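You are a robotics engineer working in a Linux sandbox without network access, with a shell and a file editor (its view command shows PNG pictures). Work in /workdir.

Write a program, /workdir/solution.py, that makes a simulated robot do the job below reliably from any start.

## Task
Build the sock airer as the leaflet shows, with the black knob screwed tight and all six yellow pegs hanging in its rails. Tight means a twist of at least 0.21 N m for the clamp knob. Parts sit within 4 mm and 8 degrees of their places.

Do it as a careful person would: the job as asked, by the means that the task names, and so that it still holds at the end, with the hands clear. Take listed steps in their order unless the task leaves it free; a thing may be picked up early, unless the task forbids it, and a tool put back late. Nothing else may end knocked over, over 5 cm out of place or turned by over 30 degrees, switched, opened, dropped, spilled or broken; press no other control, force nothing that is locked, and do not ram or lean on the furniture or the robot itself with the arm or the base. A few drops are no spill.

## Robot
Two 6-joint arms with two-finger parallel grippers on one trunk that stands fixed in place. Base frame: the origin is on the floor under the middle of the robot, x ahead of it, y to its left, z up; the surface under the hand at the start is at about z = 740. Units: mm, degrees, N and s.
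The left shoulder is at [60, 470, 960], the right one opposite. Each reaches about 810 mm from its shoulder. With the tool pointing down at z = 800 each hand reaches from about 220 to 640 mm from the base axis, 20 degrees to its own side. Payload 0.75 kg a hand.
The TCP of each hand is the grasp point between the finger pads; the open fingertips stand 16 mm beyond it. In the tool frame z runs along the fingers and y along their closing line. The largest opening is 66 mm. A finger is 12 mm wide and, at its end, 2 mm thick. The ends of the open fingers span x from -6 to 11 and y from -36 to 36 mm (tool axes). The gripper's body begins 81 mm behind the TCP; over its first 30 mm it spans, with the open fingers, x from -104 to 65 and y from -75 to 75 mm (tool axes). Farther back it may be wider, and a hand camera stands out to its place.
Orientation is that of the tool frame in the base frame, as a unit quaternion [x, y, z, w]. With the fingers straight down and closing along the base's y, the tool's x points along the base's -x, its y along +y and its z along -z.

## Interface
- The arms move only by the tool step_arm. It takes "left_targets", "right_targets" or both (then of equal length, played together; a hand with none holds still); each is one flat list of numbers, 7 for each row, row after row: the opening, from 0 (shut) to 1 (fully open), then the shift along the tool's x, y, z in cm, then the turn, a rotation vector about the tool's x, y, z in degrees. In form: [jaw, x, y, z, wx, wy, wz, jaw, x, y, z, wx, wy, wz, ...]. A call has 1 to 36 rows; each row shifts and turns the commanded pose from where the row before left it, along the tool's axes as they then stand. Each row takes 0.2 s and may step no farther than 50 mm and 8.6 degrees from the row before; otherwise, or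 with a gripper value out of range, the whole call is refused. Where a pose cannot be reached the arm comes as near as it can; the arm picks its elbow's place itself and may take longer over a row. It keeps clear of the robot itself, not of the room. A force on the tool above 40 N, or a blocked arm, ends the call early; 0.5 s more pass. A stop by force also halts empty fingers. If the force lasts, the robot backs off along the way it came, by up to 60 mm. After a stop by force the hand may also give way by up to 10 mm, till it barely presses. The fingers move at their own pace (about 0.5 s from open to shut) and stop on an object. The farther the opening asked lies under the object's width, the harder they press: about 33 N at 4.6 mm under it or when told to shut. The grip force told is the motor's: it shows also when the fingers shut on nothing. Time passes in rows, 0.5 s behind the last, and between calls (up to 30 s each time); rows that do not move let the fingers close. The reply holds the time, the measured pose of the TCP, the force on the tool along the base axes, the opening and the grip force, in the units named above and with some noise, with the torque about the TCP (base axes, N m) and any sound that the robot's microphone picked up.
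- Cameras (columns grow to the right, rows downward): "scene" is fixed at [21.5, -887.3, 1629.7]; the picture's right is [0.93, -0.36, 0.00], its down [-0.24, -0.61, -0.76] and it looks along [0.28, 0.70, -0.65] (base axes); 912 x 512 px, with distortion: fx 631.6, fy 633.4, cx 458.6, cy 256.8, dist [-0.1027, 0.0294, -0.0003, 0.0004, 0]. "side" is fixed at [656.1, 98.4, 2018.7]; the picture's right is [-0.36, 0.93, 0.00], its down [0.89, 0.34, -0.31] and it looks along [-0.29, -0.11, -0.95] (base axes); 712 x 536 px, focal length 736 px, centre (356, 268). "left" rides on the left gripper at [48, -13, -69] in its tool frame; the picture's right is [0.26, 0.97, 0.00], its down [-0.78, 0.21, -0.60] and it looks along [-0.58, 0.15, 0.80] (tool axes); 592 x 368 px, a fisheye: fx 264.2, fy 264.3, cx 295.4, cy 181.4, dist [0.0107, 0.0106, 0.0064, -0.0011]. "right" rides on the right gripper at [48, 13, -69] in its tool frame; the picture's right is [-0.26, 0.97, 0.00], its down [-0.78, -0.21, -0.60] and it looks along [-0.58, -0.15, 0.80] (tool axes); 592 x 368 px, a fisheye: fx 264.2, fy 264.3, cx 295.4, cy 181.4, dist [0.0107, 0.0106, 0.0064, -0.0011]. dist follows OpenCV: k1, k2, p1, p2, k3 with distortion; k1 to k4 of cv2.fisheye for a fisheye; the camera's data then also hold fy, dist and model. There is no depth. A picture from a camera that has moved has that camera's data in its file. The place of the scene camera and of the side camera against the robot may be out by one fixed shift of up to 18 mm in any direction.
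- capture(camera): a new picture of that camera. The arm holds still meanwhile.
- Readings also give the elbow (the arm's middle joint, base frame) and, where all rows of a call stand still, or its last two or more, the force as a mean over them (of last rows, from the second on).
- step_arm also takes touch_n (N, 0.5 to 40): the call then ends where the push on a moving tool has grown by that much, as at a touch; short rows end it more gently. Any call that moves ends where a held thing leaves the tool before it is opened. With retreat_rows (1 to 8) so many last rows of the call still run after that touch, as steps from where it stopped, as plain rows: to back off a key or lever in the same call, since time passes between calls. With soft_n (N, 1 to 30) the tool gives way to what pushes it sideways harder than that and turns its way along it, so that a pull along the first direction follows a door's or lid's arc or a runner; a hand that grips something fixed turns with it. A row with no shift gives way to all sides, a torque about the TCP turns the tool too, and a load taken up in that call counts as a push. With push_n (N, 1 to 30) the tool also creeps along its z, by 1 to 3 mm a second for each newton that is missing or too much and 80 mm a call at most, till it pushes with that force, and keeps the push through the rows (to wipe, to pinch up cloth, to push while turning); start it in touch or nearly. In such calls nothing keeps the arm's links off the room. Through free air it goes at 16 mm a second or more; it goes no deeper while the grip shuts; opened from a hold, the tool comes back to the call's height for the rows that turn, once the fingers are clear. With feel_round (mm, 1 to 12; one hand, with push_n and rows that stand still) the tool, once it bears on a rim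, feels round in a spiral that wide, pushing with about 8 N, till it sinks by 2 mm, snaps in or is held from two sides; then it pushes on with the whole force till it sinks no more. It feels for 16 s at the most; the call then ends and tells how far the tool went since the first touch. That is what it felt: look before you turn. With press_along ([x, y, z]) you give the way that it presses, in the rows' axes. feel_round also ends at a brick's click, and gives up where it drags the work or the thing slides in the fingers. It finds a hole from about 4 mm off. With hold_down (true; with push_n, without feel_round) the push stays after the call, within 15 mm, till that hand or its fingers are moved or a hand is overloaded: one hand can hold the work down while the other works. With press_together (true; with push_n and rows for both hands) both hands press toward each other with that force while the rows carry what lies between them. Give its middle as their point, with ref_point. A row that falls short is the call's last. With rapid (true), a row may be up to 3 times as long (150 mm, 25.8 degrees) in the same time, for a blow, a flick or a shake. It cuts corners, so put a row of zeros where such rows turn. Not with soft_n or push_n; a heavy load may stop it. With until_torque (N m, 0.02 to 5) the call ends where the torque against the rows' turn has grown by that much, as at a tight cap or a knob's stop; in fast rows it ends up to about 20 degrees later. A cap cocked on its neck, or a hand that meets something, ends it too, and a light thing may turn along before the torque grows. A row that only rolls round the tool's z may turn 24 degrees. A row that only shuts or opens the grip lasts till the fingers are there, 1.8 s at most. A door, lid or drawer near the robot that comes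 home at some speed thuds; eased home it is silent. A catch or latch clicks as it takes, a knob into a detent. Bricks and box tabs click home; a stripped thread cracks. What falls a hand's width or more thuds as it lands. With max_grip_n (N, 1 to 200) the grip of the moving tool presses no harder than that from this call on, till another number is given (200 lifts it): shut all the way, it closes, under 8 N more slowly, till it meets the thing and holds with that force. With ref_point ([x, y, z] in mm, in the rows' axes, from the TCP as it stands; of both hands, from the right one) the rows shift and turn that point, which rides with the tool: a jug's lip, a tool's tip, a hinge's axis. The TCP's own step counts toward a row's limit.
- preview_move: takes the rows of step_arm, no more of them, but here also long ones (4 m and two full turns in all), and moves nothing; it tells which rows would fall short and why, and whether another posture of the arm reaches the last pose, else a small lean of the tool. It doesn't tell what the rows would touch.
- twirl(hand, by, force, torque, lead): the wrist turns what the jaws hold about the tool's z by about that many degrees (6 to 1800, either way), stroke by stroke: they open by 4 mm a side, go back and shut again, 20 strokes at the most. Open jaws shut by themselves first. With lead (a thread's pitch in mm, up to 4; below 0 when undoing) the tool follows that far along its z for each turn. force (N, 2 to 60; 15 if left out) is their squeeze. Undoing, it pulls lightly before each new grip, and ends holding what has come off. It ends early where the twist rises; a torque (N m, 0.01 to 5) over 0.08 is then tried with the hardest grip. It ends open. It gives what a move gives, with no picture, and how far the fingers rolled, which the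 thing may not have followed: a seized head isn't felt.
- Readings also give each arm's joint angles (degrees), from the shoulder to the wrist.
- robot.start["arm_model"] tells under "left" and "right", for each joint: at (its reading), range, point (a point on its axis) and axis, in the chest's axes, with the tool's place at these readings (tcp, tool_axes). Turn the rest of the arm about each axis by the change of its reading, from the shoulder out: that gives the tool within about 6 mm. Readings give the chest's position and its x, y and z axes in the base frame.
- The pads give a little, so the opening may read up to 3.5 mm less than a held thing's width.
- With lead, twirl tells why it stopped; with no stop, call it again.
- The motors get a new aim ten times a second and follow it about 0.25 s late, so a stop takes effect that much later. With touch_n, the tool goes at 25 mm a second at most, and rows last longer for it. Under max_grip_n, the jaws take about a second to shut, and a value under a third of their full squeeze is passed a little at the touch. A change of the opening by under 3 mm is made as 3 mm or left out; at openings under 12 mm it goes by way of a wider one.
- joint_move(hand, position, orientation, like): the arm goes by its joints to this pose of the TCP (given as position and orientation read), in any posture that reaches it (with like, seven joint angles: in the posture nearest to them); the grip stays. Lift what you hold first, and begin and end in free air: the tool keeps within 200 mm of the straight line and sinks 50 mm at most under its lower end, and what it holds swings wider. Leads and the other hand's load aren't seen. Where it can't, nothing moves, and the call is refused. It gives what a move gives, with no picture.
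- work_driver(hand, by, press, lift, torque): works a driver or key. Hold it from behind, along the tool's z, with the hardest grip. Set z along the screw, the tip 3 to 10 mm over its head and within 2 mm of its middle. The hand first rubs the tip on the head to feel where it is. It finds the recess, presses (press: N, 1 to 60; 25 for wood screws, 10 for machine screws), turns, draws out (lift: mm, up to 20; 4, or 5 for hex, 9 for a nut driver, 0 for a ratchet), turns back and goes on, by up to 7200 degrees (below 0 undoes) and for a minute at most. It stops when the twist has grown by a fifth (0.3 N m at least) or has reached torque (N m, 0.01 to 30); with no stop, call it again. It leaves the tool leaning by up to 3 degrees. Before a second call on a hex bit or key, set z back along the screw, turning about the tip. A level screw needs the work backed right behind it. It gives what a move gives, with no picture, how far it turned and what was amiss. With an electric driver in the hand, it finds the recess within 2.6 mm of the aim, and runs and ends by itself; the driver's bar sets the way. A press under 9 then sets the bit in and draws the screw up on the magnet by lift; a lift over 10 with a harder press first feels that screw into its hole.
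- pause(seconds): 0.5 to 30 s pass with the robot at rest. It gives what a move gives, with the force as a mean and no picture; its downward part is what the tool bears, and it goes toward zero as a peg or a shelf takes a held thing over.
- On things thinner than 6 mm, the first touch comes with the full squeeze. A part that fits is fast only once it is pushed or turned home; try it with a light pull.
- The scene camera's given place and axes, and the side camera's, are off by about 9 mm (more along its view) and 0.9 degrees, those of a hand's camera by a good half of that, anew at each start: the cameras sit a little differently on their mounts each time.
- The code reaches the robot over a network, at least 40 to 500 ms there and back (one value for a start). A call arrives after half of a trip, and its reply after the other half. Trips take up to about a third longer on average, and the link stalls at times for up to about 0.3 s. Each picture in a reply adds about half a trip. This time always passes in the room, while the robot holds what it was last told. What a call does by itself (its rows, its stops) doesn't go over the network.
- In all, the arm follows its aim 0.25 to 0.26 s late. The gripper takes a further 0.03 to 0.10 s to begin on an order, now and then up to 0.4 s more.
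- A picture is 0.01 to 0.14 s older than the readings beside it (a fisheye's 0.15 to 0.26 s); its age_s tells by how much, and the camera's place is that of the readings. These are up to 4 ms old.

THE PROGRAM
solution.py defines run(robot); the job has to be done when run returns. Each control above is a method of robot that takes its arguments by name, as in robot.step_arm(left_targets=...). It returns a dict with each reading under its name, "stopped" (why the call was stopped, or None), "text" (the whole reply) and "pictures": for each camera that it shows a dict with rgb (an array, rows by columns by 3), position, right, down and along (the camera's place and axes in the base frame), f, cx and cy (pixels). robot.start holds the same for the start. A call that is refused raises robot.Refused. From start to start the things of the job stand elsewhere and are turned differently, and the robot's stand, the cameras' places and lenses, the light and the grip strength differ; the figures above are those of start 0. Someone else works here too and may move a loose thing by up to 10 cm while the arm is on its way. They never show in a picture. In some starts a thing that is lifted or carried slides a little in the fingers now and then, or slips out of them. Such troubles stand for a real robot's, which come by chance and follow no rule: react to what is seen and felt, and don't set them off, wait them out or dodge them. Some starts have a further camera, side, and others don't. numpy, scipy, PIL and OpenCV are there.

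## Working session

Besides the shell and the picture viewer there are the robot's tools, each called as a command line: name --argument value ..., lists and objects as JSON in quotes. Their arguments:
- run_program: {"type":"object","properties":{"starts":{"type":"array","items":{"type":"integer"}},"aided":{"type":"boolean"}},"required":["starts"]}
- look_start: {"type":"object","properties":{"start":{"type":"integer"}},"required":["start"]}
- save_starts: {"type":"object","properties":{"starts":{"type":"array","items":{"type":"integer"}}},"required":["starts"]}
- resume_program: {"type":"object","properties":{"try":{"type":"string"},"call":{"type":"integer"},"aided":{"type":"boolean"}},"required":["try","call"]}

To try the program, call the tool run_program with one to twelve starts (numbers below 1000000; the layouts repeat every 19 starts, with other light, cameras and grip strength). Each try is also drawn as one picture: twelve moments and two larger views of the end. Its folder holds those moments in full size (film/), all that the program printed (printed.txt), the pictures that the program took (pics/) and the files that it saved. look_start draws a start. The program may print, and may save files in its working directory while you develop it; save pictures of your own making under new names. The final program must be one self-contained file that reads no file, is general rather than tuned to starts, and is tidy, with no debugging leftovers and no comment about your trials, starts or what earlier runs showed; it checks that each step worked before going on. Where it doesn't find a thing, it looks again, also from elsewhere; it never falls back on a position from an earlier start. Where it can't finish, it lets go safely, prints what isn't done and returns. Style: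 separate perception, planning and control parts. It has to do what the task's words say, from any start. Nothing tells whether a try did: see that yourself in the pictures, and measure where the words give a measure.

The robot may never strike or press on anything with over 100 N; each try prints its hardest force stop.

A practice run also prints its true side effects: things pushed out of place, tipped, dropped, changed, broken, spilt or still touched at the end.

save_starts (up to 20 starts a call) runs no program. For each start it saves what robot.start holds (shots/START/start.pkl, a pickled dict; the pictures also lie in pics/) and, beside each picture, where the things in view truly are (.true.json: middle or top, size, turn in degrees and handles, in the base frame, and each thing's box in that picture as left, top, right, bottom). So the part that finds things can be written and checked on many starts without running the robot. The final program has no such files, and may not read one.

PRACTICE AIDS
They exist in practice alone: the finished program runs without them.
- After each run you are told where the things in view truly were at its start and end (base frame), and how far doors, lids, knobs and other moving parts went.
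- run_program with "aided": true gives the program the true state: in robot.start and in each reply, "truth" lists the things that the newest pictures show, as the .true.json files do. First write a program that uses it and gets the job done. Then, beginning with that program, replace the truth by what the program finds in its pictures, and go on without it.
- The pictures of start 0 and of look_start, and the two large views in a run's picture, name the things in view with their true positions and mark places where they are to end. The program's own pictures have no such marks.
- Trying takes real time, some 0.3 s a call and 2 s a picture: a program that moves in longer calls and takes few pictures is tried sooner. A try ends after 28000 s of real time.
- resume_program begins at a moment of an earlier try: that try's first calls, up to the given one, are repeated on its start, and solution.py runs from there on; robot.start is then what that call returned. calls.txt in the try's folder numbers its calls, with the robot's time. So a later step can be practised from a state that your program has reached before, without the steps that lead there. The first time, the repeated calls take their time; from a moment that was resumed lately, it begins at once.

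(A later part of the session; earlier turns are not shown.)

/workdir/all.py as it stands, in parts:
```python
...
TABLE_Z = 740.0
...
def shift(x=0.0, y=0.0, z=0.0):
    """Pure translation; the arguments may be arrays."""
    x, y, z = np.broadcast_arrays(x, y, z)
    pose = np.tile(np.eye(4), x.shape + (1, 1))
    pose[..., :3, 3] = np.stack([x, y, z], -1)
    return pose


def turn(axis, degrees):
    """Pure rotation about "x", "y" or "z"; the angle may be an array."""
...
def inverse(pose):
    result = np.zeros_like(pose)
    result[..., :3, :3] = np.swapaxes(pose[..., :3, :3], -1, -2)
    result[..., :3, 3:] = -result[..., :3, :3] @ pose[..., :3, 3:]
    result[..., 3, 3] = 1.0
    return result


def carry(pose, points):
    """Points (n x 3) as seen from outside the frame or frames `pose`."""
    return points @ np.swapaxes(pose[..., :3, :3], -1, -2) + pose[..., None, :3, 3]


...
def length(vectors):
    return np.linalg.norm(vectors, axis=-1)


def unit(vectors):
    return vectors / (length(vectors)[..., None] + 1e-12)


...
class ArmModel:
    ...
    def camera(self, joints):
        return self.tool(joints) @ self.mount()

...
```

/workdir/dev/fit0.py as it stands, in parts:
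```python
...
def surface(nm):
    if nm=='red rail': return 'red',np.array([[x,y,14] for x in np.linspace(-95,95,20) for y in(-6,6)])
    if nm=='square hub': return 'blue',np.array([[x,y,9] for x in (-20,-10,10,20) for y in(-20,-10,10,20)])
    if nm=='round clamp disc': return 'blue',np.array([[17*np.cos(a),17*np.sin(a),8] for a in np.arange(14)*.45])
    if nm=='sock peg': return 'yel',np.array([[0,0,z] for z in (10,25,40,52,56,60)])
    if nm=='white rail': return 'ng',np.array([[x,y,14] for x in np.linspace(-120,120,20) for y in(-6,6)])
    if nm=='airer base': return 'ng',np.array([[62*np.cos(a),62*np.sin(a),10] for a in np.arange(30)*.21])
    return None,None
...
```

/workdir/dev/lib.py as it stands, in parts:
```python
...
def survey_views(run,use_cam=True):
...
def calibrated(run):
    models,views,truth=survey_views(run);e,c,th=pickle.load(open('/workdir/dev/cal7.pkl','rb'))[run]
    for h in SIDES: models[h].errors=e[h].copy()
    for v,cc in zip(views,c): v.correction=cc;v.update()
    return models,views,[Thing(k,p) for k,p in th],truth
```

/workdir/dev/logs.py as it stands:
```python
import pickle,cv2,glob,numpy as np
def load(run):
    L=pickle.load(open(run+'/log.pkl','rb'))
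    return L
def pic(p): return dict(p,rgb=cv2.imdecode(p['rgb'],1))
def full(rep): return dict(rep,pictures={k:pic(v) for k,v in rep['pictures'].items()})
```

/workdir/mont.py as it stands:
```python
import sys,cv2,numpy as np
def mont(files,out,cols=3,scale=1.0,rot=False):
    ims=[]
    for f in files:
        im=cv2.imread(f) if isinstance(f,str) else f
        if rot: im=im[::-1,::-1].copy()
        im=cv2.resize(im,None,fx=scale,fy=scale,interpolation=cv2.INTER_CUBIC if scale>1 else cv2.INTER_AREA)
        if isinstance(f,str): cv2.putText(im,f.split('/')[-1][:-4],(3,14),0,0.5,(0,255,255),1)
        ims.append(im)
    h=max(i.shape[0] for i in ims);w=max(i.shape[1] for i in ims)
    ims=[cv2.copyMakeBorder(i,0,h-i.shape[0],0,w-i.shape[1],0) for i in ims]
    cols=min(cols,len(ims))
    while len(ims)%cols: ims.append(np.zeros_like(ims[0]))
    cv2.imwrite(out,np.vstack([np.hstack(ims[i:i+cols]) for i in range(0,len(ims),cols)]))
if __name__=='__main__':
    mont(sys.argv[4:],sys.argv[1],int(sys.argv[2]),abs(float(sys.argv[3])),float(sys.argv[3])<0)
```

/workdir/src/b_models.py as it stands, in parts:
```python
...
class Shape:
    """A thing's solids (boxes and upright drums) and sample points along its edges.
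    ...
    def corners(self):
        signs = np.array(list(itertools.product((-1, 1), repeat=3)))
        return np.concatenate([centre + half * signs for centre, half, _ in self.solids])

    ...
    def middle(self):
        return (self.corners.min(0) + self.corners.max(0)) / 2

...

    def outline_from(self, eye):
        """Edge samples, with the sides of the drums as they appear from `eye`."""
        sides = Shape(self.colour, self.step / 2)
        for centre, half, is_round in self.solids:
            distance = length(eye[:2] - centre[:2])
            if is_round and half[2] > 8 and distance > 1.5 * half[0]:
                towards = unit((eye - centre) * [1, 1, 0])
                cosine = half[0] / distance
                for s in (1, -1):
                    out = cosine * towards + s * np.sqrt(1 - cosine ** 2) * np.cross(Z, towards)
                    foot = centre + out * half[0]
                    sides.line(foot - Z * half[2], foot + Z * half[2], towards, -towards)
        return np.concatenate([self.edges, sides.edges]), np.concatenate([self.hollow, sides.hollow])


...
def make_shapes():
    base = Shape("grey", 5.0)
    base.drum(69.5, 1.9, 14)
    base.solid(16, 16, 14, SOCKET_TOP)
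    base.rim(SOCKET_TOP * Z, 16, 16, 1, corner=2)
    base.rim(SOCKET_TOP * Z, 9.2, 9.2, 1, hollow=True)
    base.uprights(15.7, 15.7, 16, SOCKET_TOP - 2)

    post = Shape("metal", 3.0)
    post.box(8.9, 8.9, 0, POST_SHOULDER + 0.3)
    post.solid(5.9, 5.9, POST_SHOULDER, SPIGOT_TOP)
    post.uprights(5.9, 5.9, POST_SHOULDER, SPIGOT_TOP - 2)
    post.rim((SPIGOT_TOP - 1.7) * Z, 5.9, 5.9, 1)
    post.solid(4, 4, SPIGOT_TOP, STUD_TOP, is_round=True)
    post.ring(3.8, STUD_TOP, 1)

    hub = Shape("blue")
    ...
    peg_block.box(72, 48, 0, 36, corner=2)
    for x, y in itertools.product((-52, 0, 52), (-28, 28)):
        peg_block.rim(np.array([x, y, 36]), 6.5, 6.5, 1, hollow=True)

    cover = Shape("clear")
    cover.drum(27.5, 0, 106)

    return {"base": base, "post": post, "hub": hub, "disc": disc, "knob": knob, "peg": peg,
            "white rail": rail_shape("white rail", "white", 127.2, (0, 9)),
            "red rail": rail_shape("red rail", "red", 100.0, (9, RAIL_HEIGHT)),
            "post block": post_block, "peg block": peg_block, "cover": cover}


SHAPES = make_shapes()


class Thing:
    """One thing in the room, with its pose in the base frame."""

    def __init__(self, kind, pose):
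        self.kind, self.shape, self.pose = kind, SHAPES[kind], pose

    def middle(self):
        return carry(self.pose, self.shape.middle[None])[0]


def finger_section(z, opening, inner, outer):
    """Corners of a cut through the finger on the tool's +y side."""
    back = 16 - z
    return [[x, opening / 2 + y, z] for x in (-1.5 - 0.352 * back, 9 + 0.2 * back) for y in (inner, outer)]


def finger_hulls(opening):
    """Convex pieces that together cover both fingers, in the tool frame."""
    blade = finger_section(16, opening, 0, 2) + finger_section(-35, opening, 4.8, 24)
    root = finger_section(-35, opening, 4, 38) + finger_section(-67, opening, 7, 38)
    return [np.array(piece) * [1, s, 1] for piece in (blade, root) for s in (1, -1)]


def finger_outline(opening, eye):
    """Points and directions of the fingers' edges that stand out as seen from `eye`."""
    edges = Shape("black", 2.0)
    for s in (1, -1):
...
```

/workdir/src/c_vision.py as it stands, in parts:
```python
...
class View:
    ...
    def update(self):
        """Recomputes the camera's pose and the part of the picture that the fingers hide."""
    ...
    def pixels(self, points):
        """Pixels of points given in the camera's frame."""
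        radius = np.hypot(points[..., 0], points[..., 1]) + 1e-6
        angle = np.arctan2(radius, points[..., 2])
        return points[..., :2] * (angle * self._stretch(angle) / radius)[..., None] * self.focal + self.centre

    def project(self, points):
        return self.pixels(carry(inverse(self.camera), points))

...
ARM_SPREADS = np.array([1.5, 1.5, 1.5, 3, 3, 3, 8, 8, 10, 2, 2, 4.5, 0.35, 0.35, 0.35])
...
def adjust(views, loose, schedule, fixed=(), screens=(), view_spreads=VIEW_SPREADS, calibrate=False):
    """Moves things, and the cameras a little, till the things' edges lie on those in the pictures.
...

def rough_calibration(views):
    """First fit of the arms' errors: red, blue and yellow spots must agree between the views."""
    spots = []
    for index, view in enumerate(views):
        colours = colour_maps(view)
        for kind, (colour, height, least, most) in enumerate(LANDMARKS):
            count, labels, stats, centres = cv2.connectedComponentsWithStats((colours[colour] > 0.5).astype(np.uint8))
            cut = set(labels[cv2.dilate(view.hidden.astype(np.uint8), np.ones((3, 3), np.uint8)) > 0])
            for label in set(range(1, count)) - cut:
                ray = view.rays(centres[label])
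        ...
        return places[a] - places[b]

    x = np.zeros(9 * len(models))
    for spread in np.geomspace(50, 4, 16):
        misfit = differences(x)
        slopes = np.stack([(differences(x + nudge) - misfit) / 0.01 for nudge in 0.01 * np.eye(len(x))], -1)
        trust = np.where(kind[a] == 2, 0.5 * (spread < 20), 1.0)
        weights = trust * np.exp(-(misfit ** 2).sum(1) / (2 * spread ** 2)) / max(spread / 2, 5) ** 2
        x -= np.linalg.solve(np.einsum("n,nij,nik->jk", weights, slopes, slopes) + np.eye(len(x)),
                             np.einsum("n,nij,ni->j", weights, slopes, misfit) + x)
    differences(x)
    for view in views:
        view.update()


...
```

View /workdir/view/a.png

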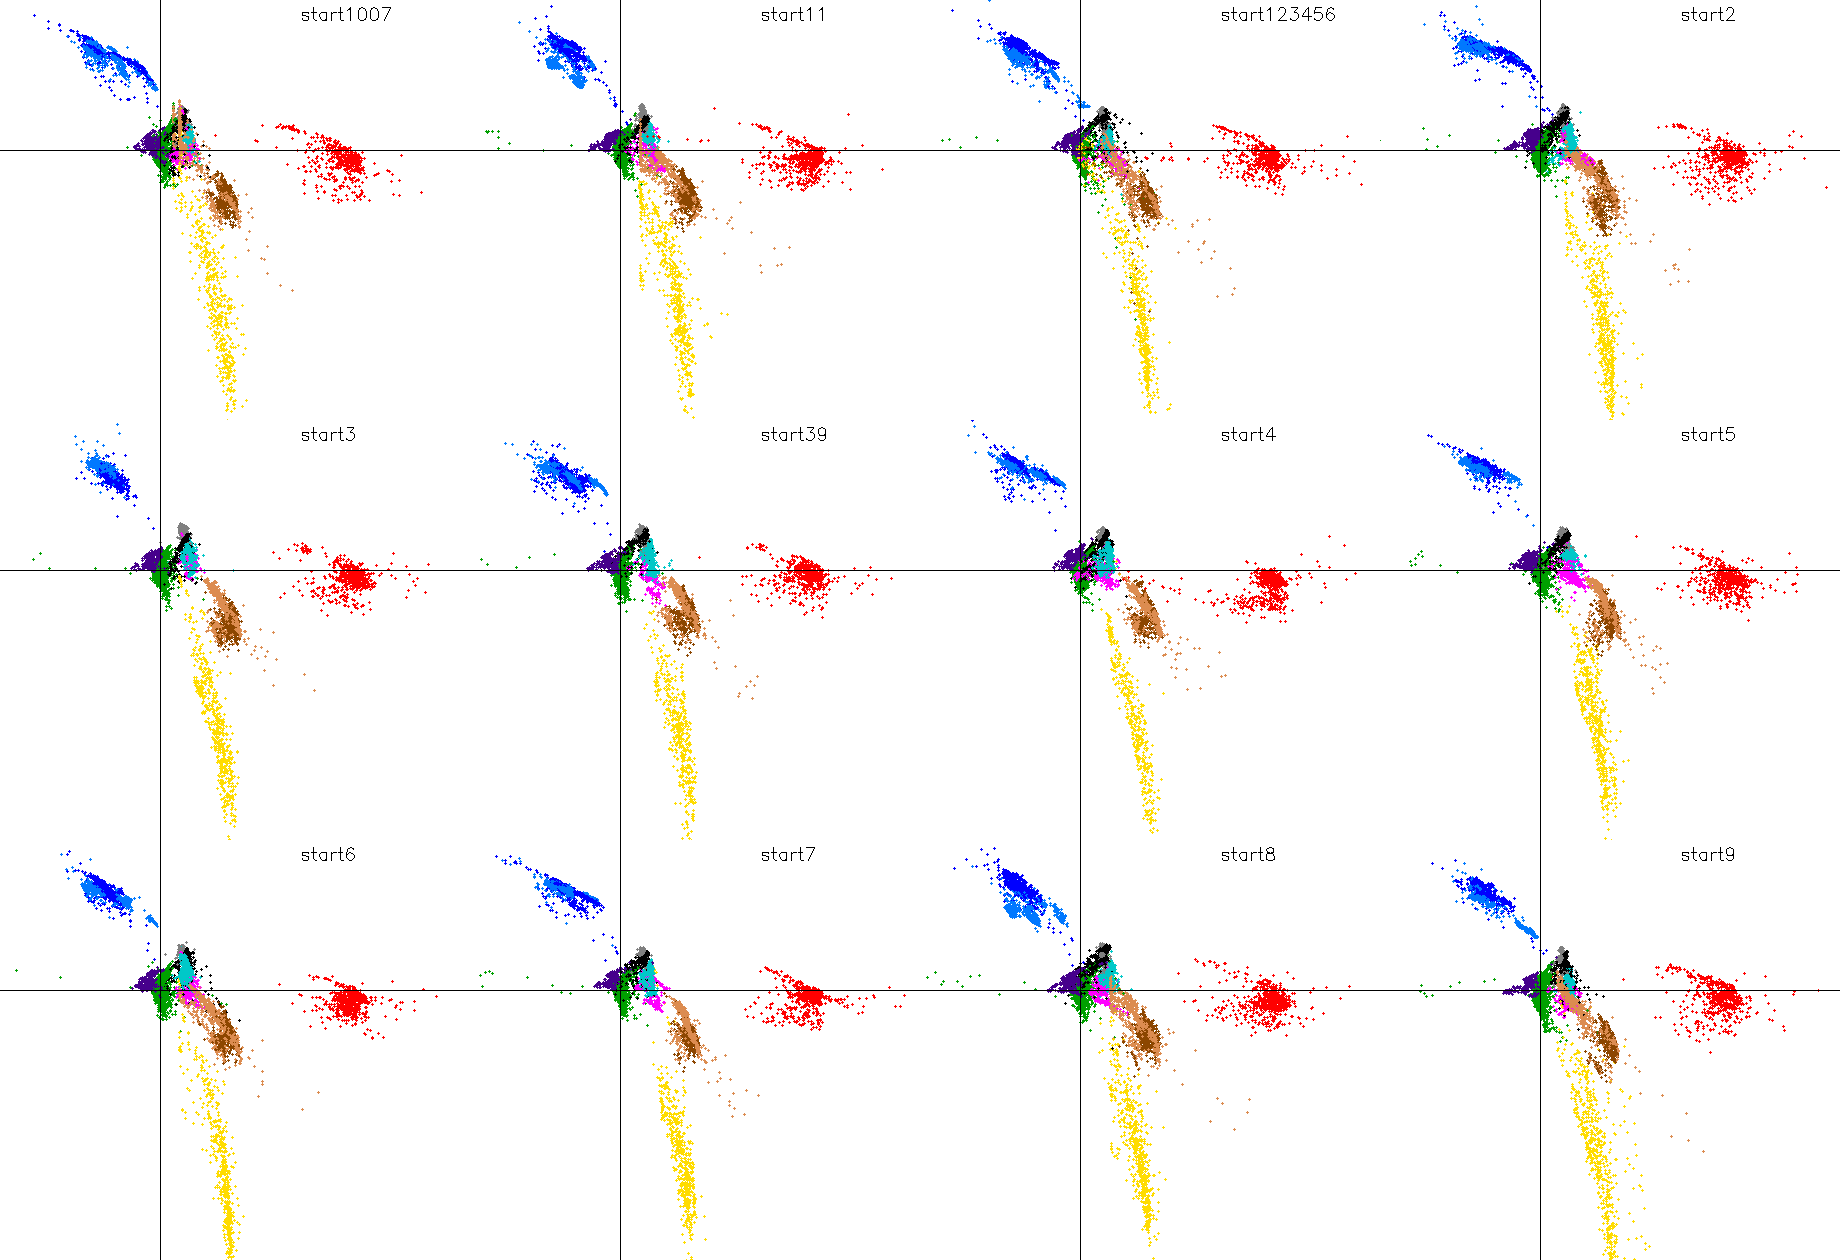

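```bash
cd /workdir && python3 - <<'EOF'
s=open('src/c_vision.py').read()
i=s.index('def rough_calibration');s=s[:i].rstrip()+'\n'
open('src/c_vision.py','w').write(s)
s=open('src/b_models.py').read()
s=s.replace('Shape("grey", 5.0)','Shape("plain", 5.0)').replace('Shape("metal", 3.0)','Shape("plain", 3.0)').replace('"white rail", "white"','"white rail", "plain"')
s=s.replace('''    def outline_from(self, eye):''','''    def distance(self, points):
        """Signed distance of points, given in the shape's frame, from its surface."""
        nearest = np.full(points.shape[:-1], np.inf)
        for centre, half, is_round in self.solids:
            beyond = np.abs(points - centre) - half
            if is_round:
                beyond[..., 0], beyond[..., 1] = length((points - centre)[..., :2]) - half[0], -np.inf
            nearest = np.minimum(nearest, length(np.maximum(beyond, 0)) + np.minimum(beyond.max(-1), 0))
        return nearest

    def cloud(self, step, low, high):
        """Points of a regular grid whose distance from the surface lies between two bounds."""
        reach = np.floor((self.corners.max(0) - self.middle + max(high, 0)) / step)
        grid = np.stack(np.meshgrid(*(np.arange(-n, n + 1) * step for n in reach)), -1).reshape(-1, 3) + self.middle
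        distance = self.distance(grid)
        return grid[(distance >= low) & (distance <= high)]

    def outline_from(self, eye):''')
s=s.replace('''SHAPES = make_shapes()
''','''SHAPES = make_shapes()
KIT = ["base", "post", "hub", "white rail", "red rail", "disc", "knob"] + ["peg"] * 6
ON_SIDE, ON_END, UPSIDE_DOWN = turn("x", 90), turn("y", 90), turn("x", 180)
WAYS_TO_REST = {
    "post": [np.eye(4), ON_SIDE],
    "hub": [np.eye(4), ON_SIDE],
    "white rail": [np.eye(4), ON_SIDE, UPSIDE_DOWN],
    "red rail": [np.eye(4), ON_SIDE, UPSIDE_DOWN],
    "disc": [np.eye(4), ON_SIDE],
    "knob": [np.eye(4), ON_SIDE],
    "peg": [np.eye(4), turn("x", 85.4), turn("y", 85.4), UPSIDE_DOWN],
}
TURN_SYMMETRY = {"base": 4, "post": 4, "hub": 4, "post block": 4, "disc": 24, "knob": 24, "cover": 24}


def resting_poses(kind):
    """The ways a thing can rest on the table, with its middle over the origin."""
    shape, poses = SHAPES[kind], []
    for attitude in WAYS_TO_REST.get(kind, [np.eye(4)]):
        x, y, _ = carry(attitude, shape.middle[None])[0]
        upright = attitude[2, 2] > 0.99
        poses.append(shift(-x, -y, TABLE_Z - (0 if upright else carry(attitude, shape.corners)[:, 2].min())) @ attitude)
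    return poses


def symmetries(kind):
    """The turns about its own axis that leave a thing looking the same."""
    return turn("z", np.arange(0, 360, 360 / TURN_SYMMETRY.get(kind, 2)))
''')
s=s.replace('''        return carry(self.pose, self.shape.middle[None])[0]
''','''        return carry(self.pose, self.shape.middle[None])[0]

    def distance(self, points):
        return self.shape.distance((points - self.pose[:3, 3]) @ self.pose[:3, :3])
''')
open('src/b_models.py','w').write(s)
EOF
cat > src/d_finding.py <<'EOF'


# ======================================================================================
# Perception: colours, calibration, and finding the things on the table
# ======================================================================================

COLOURS = ("other", "table", "clear", "plain", "black", "wood", "yellow", "red", "blue")
TABLE_BOUNDS = np.array([[180.0, -600.0], [780.0, 600.0]])


def tints(view):
    """For each pixel: log ratios of red and of blue to green, and the log brightness."""
    logs = np.log(cv2.GaussianBlur(view.image, (0, 0), 0.9) + 8)
    return logs[..., 0] - logs[..., 1], logs[..., 2] - logs[..., 1], logs[..., 1]


def label_colours(views):
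    """Gives each view a picture of colour names, judged against the table's own colour."""
    grid = np.stack(np.meshgrid(np.arange(300, 580, 8.0), np.arange(-400, 400, 8.0), [TABLE_Z]), -1).reshape(-1, 3)
    for model in dict.fromkeys(view.model for view in views):
        own = [(view, tints(view), view.cells(view.project(grid))) for view in views if view.model is model]
        ground = np.concatenate([np.stack(maps, -1)[cells][~view.hidden[cells]] for view, maps, cells in own])
        table = np.percentile(ground, 35, axis=0)
        for width in (0.12, 0.08, 0.06, 0.06):
            table = np.median(ground[(np.abs(ground - table) < [width, 2.5 * width, 9]).all(1)], axis=0)
        for view, maps, _ in own:
            red, blue, light = (part - level for part, level in zip(maps, table))
            rules = {"blue": (blue > 0.25) & (blue - red > 0.4),
                     "red": (red > 0.58) & (blue > -0.4),
                     "yellow": (red > 0.07) & (blue < -0.12 - 1.15 * red),
                     "wood": red > 0.21,
                     "black": (light < -0.45) & (red + 0.4 * blue > 0.075),
                     "plain": red + 0.15 * blue > 0.075,
                     "other": (red < -0.25) | (blue < -0.3),
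                     "clear": red < -0.035}
            view.labels = np.select(list(rules.values()), [COLOURS.index(name) for name in rules],
                                    COLOURS.index("table")).astype(np.uint8)


def colour_spots(view, colour, height, least, most):
    """Rays to the middles of whole patches of one colour with a fitting area (mm2)."""
    count, labels = cv2.connectedComponents((view.labels == COLOURS.index(colour)).astype(np.uint8))
    cut = labels[cv2.dilate(view.hidden.astype(np.uint8), np.ones((3, 3), np.uint8)) > 0]
    spots = []
    for label in np.setdiff1d(np.nonzero(np.bincount(labels.ravel()) > 30)[0], np.append(cut, 0)):
        rays = view.rays(np.argwhere(labels == label)[:, ::-1])
        dips = np.maximum(-(rays @ view.camera[2, :3]), 0.2)
        area = len(rays) * ((view.camera[2, 3] - TABLE_Z - height) / dips.mean() / view.focal[0]) ** 2
        if dips.mean() > 0.5 and least < area < most:
            spots.append(unit((rays / dips[:, None] ** 4).sum(0)))
    return spots


def calibrate_roughly(views):
    """First fit of the arms' errors: red, blue and yellow spots must agree between the views."""
    marks = (("red", 12, 2500, 9000), ("blue", 7, 900, 4500), ("yellow", 38, 200, 1400))
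    spots = [(i, k, ray, TABLE_Z + mark[1]) for i, view in enumerate(views) for k, mark in enumerate(marks)
             for ray in colour_spots(view, *mark)]
    index, kind, rays, heights = (np.array(column) for column in zip(*spots))
    a, b = np.nonzero(np.triu((kind[:, None] == kind) & (index[:, None] != index)))
    models = list(dict.fromkeys(view.model for view in views))

    def differences(x):
        for model, part in zip(models, x.reshape(len(models), 9)):
            model.errors[:9] = part * ARM_SPREADS[:9]
        cameras = np.array([view.model.camera(view.joints) for view in views])[index]
        ways = (cameras[:, :3, :3] @ rays[:, :, None])[..., 0]
        places = cameras[:, :2, 3] + ways[:, :2] * ((heights - cameras[:, 2, 3]) / ways[:, 2])[:, None]
        return places[a] - places[b]

    x = np.zeros(9 * len(models))
    for spread in np.geomspace(50, 4, 16):
        misfit = differences(x)
        slopes = np.stack([(differences(x + nudge) - misfit) / 0.01 for nudge in 0.01 * np.eye(len(x))], -1)
        trust = np.where(kind[a] == 2, 0.5 * (spread < 20), 1.0)
        weights = trust * np.exp(-(misfit ** 2).sum(1) / (2 * spread ** 2)) / max(spread / 2, 4) ** 2
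        x -= np.linalg.solve(np.einsum("n,nij,nik->jk", weights, slopes, slopes) + np.eye(len(x)),
                             np.einsum("n,nij,ni->j", weights, slopes, misfit) + x)
    differences(x)
    for view in views:
        view.update()


class Votes:
    """For each cell of the space over the table, the share of views that see each colour there."""

    def __init__(self, views, step, height, screens=()):
        self.step = step
        self.origin = np.append(TABLE_BOUNDS[0], TABLE_Z + step / 2)
        axes = [np.arange(low, high, step) for low, high in zip(self.origin, [*TABLE_BOUNDS[1], TABLE_Z + height])]
        self.points = np.stack(np.meshgrid(*axes, indexing="ij"), -1)
        points = self.points.reshape(-1, 3).astype(np.float32)
        votes = np.zeros((len(COLOURS), len(points)), np.float32)
        for view in views:
            local = carry(inverse(view.camera).astype(np.float32), points)
            cells = view.cells(view.pixels(local))
            weights = ~view.hidden[cells] * (350 / np.maximum(length(local), 300)) ** 3
            votes[view.labels[cells], np.arange(len(points))] += weights
        self.shares = (votes / (votes.sum(0) + 0.2)).reshape(len(COLOURS), *self.points.shape[:3])

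    def share(self, *colours):
        return sum(self.shares[COLOURS.index(colour)] for colour in colours)

    def best_poses(self, kind, taken, count):
        """Resting poses whose inside shows the thing's colour and whose surroundings do not."""
        shape = SHAPES[kind]
        empty = np.minimum(self.share("table", "clear") * 2.5, 1)
        own = self.share(*{"wood": ("wood", "plain"), "plain": ("plain", "black"), "black": ("black", "plain")}
                         .get(shape.colour, (shape.colour,)))
        inside, outside = (own, -own) if shape.colour == "clear" else (own - empty, (empty - own) / 2)
        seeds = ndimage.uniform_filter(inside[:, :, 2], 3) > 0.15
        if shape.radius > 60:
            seeds[1::2] = seeds[:, 1::2] = False
        seeds = np.argwhere(seeds)
        for thing in taken:
            seeds = seeds[thing.distance(self.points[seeds[:, 0], seeds[:, 1], 2]) > 3]
        pad = int(shape.radius / self.step) + 6
        inside, outside = (np.pad(volume, ((pad, pad), (pad, pad), (0, 0))) for volume in (inside, outside))
        strides = np.array(inside.strides) // inside.itemsize
        rng = np.random.default_rng(0)
        body, halo = (rng.permutation(shape.cloud(3.5, *bounds)) for bounds in ((-99, -2), (7, 13)))
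        found = []
        for way, rest in enumerate(resting_poses(kind)):
            sweep = 360 / len(symmetries(kind)) if way == 0 else 360
            poses = turn("z", np.arange(0, sweep, np.clip(250 / shape.radius, 3, 15))) @ rest
            scores = np.zeros((len(poses), len(seeds)))
            for volume, cloud in ((inside, body), (outside, halo)):
                heights = carry(rest, cloud)[:, 2] - TABLE_Z
                cloud = cloud[(heights > 1) & (heights < self.step * volume.shape[2] - 1)][:90]
                for score, cells in zip(scores, np.round((carry(poses, cloud) - self.origin * Z) / self.step).astype(int)):
                    score += volume.ravel()[((seeds + pad) @ strides[:2])[:, None] + cells @ strides].mean(1)
            best = scores.argmax(0)
            found += [(score - 0.05 * (way > 0), way, seed, poses[k]) for score, seed, k in zip(scores.max(0), seeds, best)]
        chosen = []
        for score, way, seed, pose in sorted(found, key=lambda entry: -entry[0]):
            if len(chosen) == count or score < 0.25:
                break
            if all(way != other or length(seed - place) * self.step > 22 for _, other, place, _ in chosen):
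                chosen.append((score, way, seed, shift(*self.points[seed[0], seed[1], 0, :2]) @ pose))
        return [(score, pose) for score, _, _, pose in chosen]
EOF
cat > dev/t5.py <<'EOF'
exec(open('/workdir/dev/lib.py').read())
ims=[]
for run in sorted(glob.glob('runs/007_*'))[:int(sys.argv[1])]:
    _,_,things,truth=calibrated(run)
    t0=time.time();models,views,truth=survey_views(run)
    adjust(views,{},(4,3,2,1,1),calibrate=True);label_colours(views);calibrate_roughly(views);t1=time.time()
    V=Votes(views,4.,108);t2=time.time();txt=''
    for kind in ['peg block','post block','base','white rail','red rail','hub','disc','knob','peg','cover']:
        c=V.best_poses(kind,[],10 if kind=='peg' else 3);tt=[t for t in things if t.kind==kind]
        txt+=f' {kind}:'+','.join('%.2f%s'%(s,'' if min(length((Thing(kind,p).middle()-t.middle())) for t in tt)>14 else '*' if p[2,2]>.9 else '~') for s,p in c)
    print(run[9:],round(t1-t0,1),round(t2-t1,1),round(time.time()-t2,1),txt)
    PAL=np.array([(200,200,0),(0,120,0),(255,0,255),(220,220,220),(0,0,0),(40,90,170),(0,220,255),(0,0,255),(255,0,0)],np.float32)
    ims.append(np.tensordot(V.shares[:,::-1,::-1,2],PAL,(0,0)).astype(np.uint8))
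mont(ims,'view/a.png',3,2)
EOF
python3 dev/t5.py 12
```

```text
start1007 1.0 1.4 1.3  peg block:1.06*,0.89*,0.82 post block:1.02,0.85,0.85 base:0.96*,0.85,0.75 white rail:1.14*,1.12~,1.12~ red rail:1.15~,1.11*,1.07~ hub:1.11*,0.62,0.61 disc:1.05,0.98*,0.79 knob:1.17,1.15,1.15~ peg:0.93*,0.80~,0.76*,0.73~,0.68,0.63*,0.58*,0.48~,0.45~,0.37 cover:0.43*,0.33
start11 1.1 1.4 1.2  peg block:1.02*,0.83,0.83 post block:1.04*,0.87,0.84 base:0.94,0.85,0.81 white rail:1.14,1.11,1.10 red rail:1.05,1.03*,1.02~ hub:1.12*,0.79,0.75 disc:1.09*,1.01,0.84 knob:1.15,1.14,1.12 peg:1.12*,1.07*,1.07*,1.02*,0.91*,0.90~,0.90~,0.75*,0.72~,0.72~ cover:0.46*,0.32
start123456 1.0 1.4 1.3  peg block:1.05,0.86,0.84 post block:1.01,0.85,0.84 base:0.98*,0.87,0.84 white rail:1.15*,1.12~,1.07~ red rail:1.14~,1.13*,1.12~ hub:1.14*,0.62,0.54 disc:1.02,0.82*,0.77 knob:1.26~,1.16,1.15* peg:1.27*,1.25,1.19,1.19,1.15,1.05*,1.04~,0.76,0.76,0.70~ cover:0.43,0.31,0.29*
start2 1.0 1.4 1.3  peg block:1.00*,0.82,0.82 post block:0.98*,0.83,0.82 base:0.93*,0.84*,0.83 white rail:1.10,1.07,1.07 red rail:1.13,1.12,1.10 hub:0.97*,0.82,0.80 disc:1.21*,0.94,0.82 knob:1.16,1.16~,1.11 peg:1.25*,1.24*,1.18*,0.95*,0.91~,0.84~,0.71,0.66~,0.52~,0.37 cover:0.32*
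start3 1.0 1.4 1.2  peg block:1.14*,0.89,0.87 post block:1.07*,0.89,0.89 base:0.98*,0.86,0.83 white rail:1.17*,1.13~,1.13~ red rail:1.17~,1.16*,1.12~ hub:1.08*,0.84,0.62 disc:1.21*,1.05,0.72 knob:1.19,1.14,1.14* peg:1.26*,1.18*,1.13*,1.10*,1.07*,1.07~,1.02*,0.99~,0.82~,0.81~ cover:0.38*,0.27,0.27
start39 1.0 1.4 1.2  peg block:1.10*,0.97,0.89 post block:1.03*,0.90,0.89 base:0.97*,0.81,0.79 white rail:1.19*,1.17~,1.16~ red rail:1.14~,1.14*,1.10~ hub:1.12*,0.78,0.65 disc:1.21*,1.05,0.80 knob:1.17,1.16~,1.15 peg:1.30*,1.29*,1.24*,1.20*,1.20*,1.16*,1.05~,0.98~,0.84~,0.82~ cover:0.48*,0.35,0.28
start4 1.0 1.3 1.2  peg block:1.02*,0.87,0.84 post block:1.02,0.86,0.85 base:0.94,0.88,0.77 white rail:1.15~,1.12*,1.11~ red rail:1.00,0.99,0.94 hub:1.08*,0.77,0.66 disc:1.17*,1.03,0.71 knob:1.17~,1.15,1.13 peg:1.15*,1.14*,1.11*,1.11*,1.02*,0.95*,0.92~,0.84~,0.79~,0.77~ cover:0.42,0.36*,0.32
start5 1.0 1.4 1.2  peg block:1.07*,0.90,0.84 post block:1.03*,0.88,0.88 base:0.94*,0.87,0.78 white rail:1.14*,1.12~,1.11~ red rail:1.09*,1.07~,1.06~ hub:1.16*,0.82,0.70 disc:1.20*,1.00,0.76 knob:1.21~,1.19,1.17* peg:1.24*,1.22*,1.18*,1.18*,1.17*,1.14*,0.96~,0.82~,0.80~,0.76~ cover:0.30*,0.27,0.25
start6 1.0 1.4 1.4  peg block:1.11*,0.94,0.83 post block:1.07*,0.85,0.84 base:0.98*,0.82,0.81 white rail:1.24*,1.18~,1.17~ red rail:1.11*,1.09~,1.09~ hub:0.94*,0.61,0.57 disc:0.97,0.92*,0.72 knob:1.19~,1.14,1.13* peg:1.28*,1.18*,1.13*,1.12*,1.07*,0.98*,0.95~,0.79~,0.78~,0.70~ cover:0.54*,0.42,0.39
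start7 1.0 1.4 1.3  peg block:1.10*,0.91,0.86 post block:0.99*,0.88,0.88 base:0.94*,0.85,0.84 white rail:1.15*,1.10~,1.08~ red rail:1.15*,1.13~,1.11~ hub:1.04*,0.84,0.67 disc:1.18*,0.99,0.81 knob:1.28~,1.23*,1.18 peg:1.25*,1.20*,1.18*,1.17*,1.08*,1.02*,0.93~,0.90~,0.79~,0.78~ cover:0.32
start8 1.0 1.4 1.4  peg block:1.06*,0.88,0.81 post block:1.05*,0.86,0.85 base:0.96*,0.87,0.81 white rail:1.11~,1.10~,1.08* red rail:1.14~,1.13*,1.09~ hub:1.02*,0.74,0.64 disc:1.14*,1.02,0.76 knob:1.16,1.16,1.15~ peg:1.31*,1.31*,1.10*,1.10*,0.91*,0.85*,0.80~,0.78~,0.68~,0.63~ cover:0.39*,0.26
start9 1.0 1.5 1.3  peg block:1.08*,0.93,0.85 post block:0.98*,0.88,0.87 base:0.95*,0.85,0.82 white rail:1.17*,1.13~,1.13~ red rail:1.14~,1.13*,1.10~ hub:1.05*,0.75,0.69 disc:1.00,0.86,0.75* knob:1.20*,1.15~,1.14 peg:1.28*,1.13*,1.13*,1.04*,1.03*,0.91*,0.88~,0.84~,0.74~,0.73~ cover:0.43*,0.28,0.28
```

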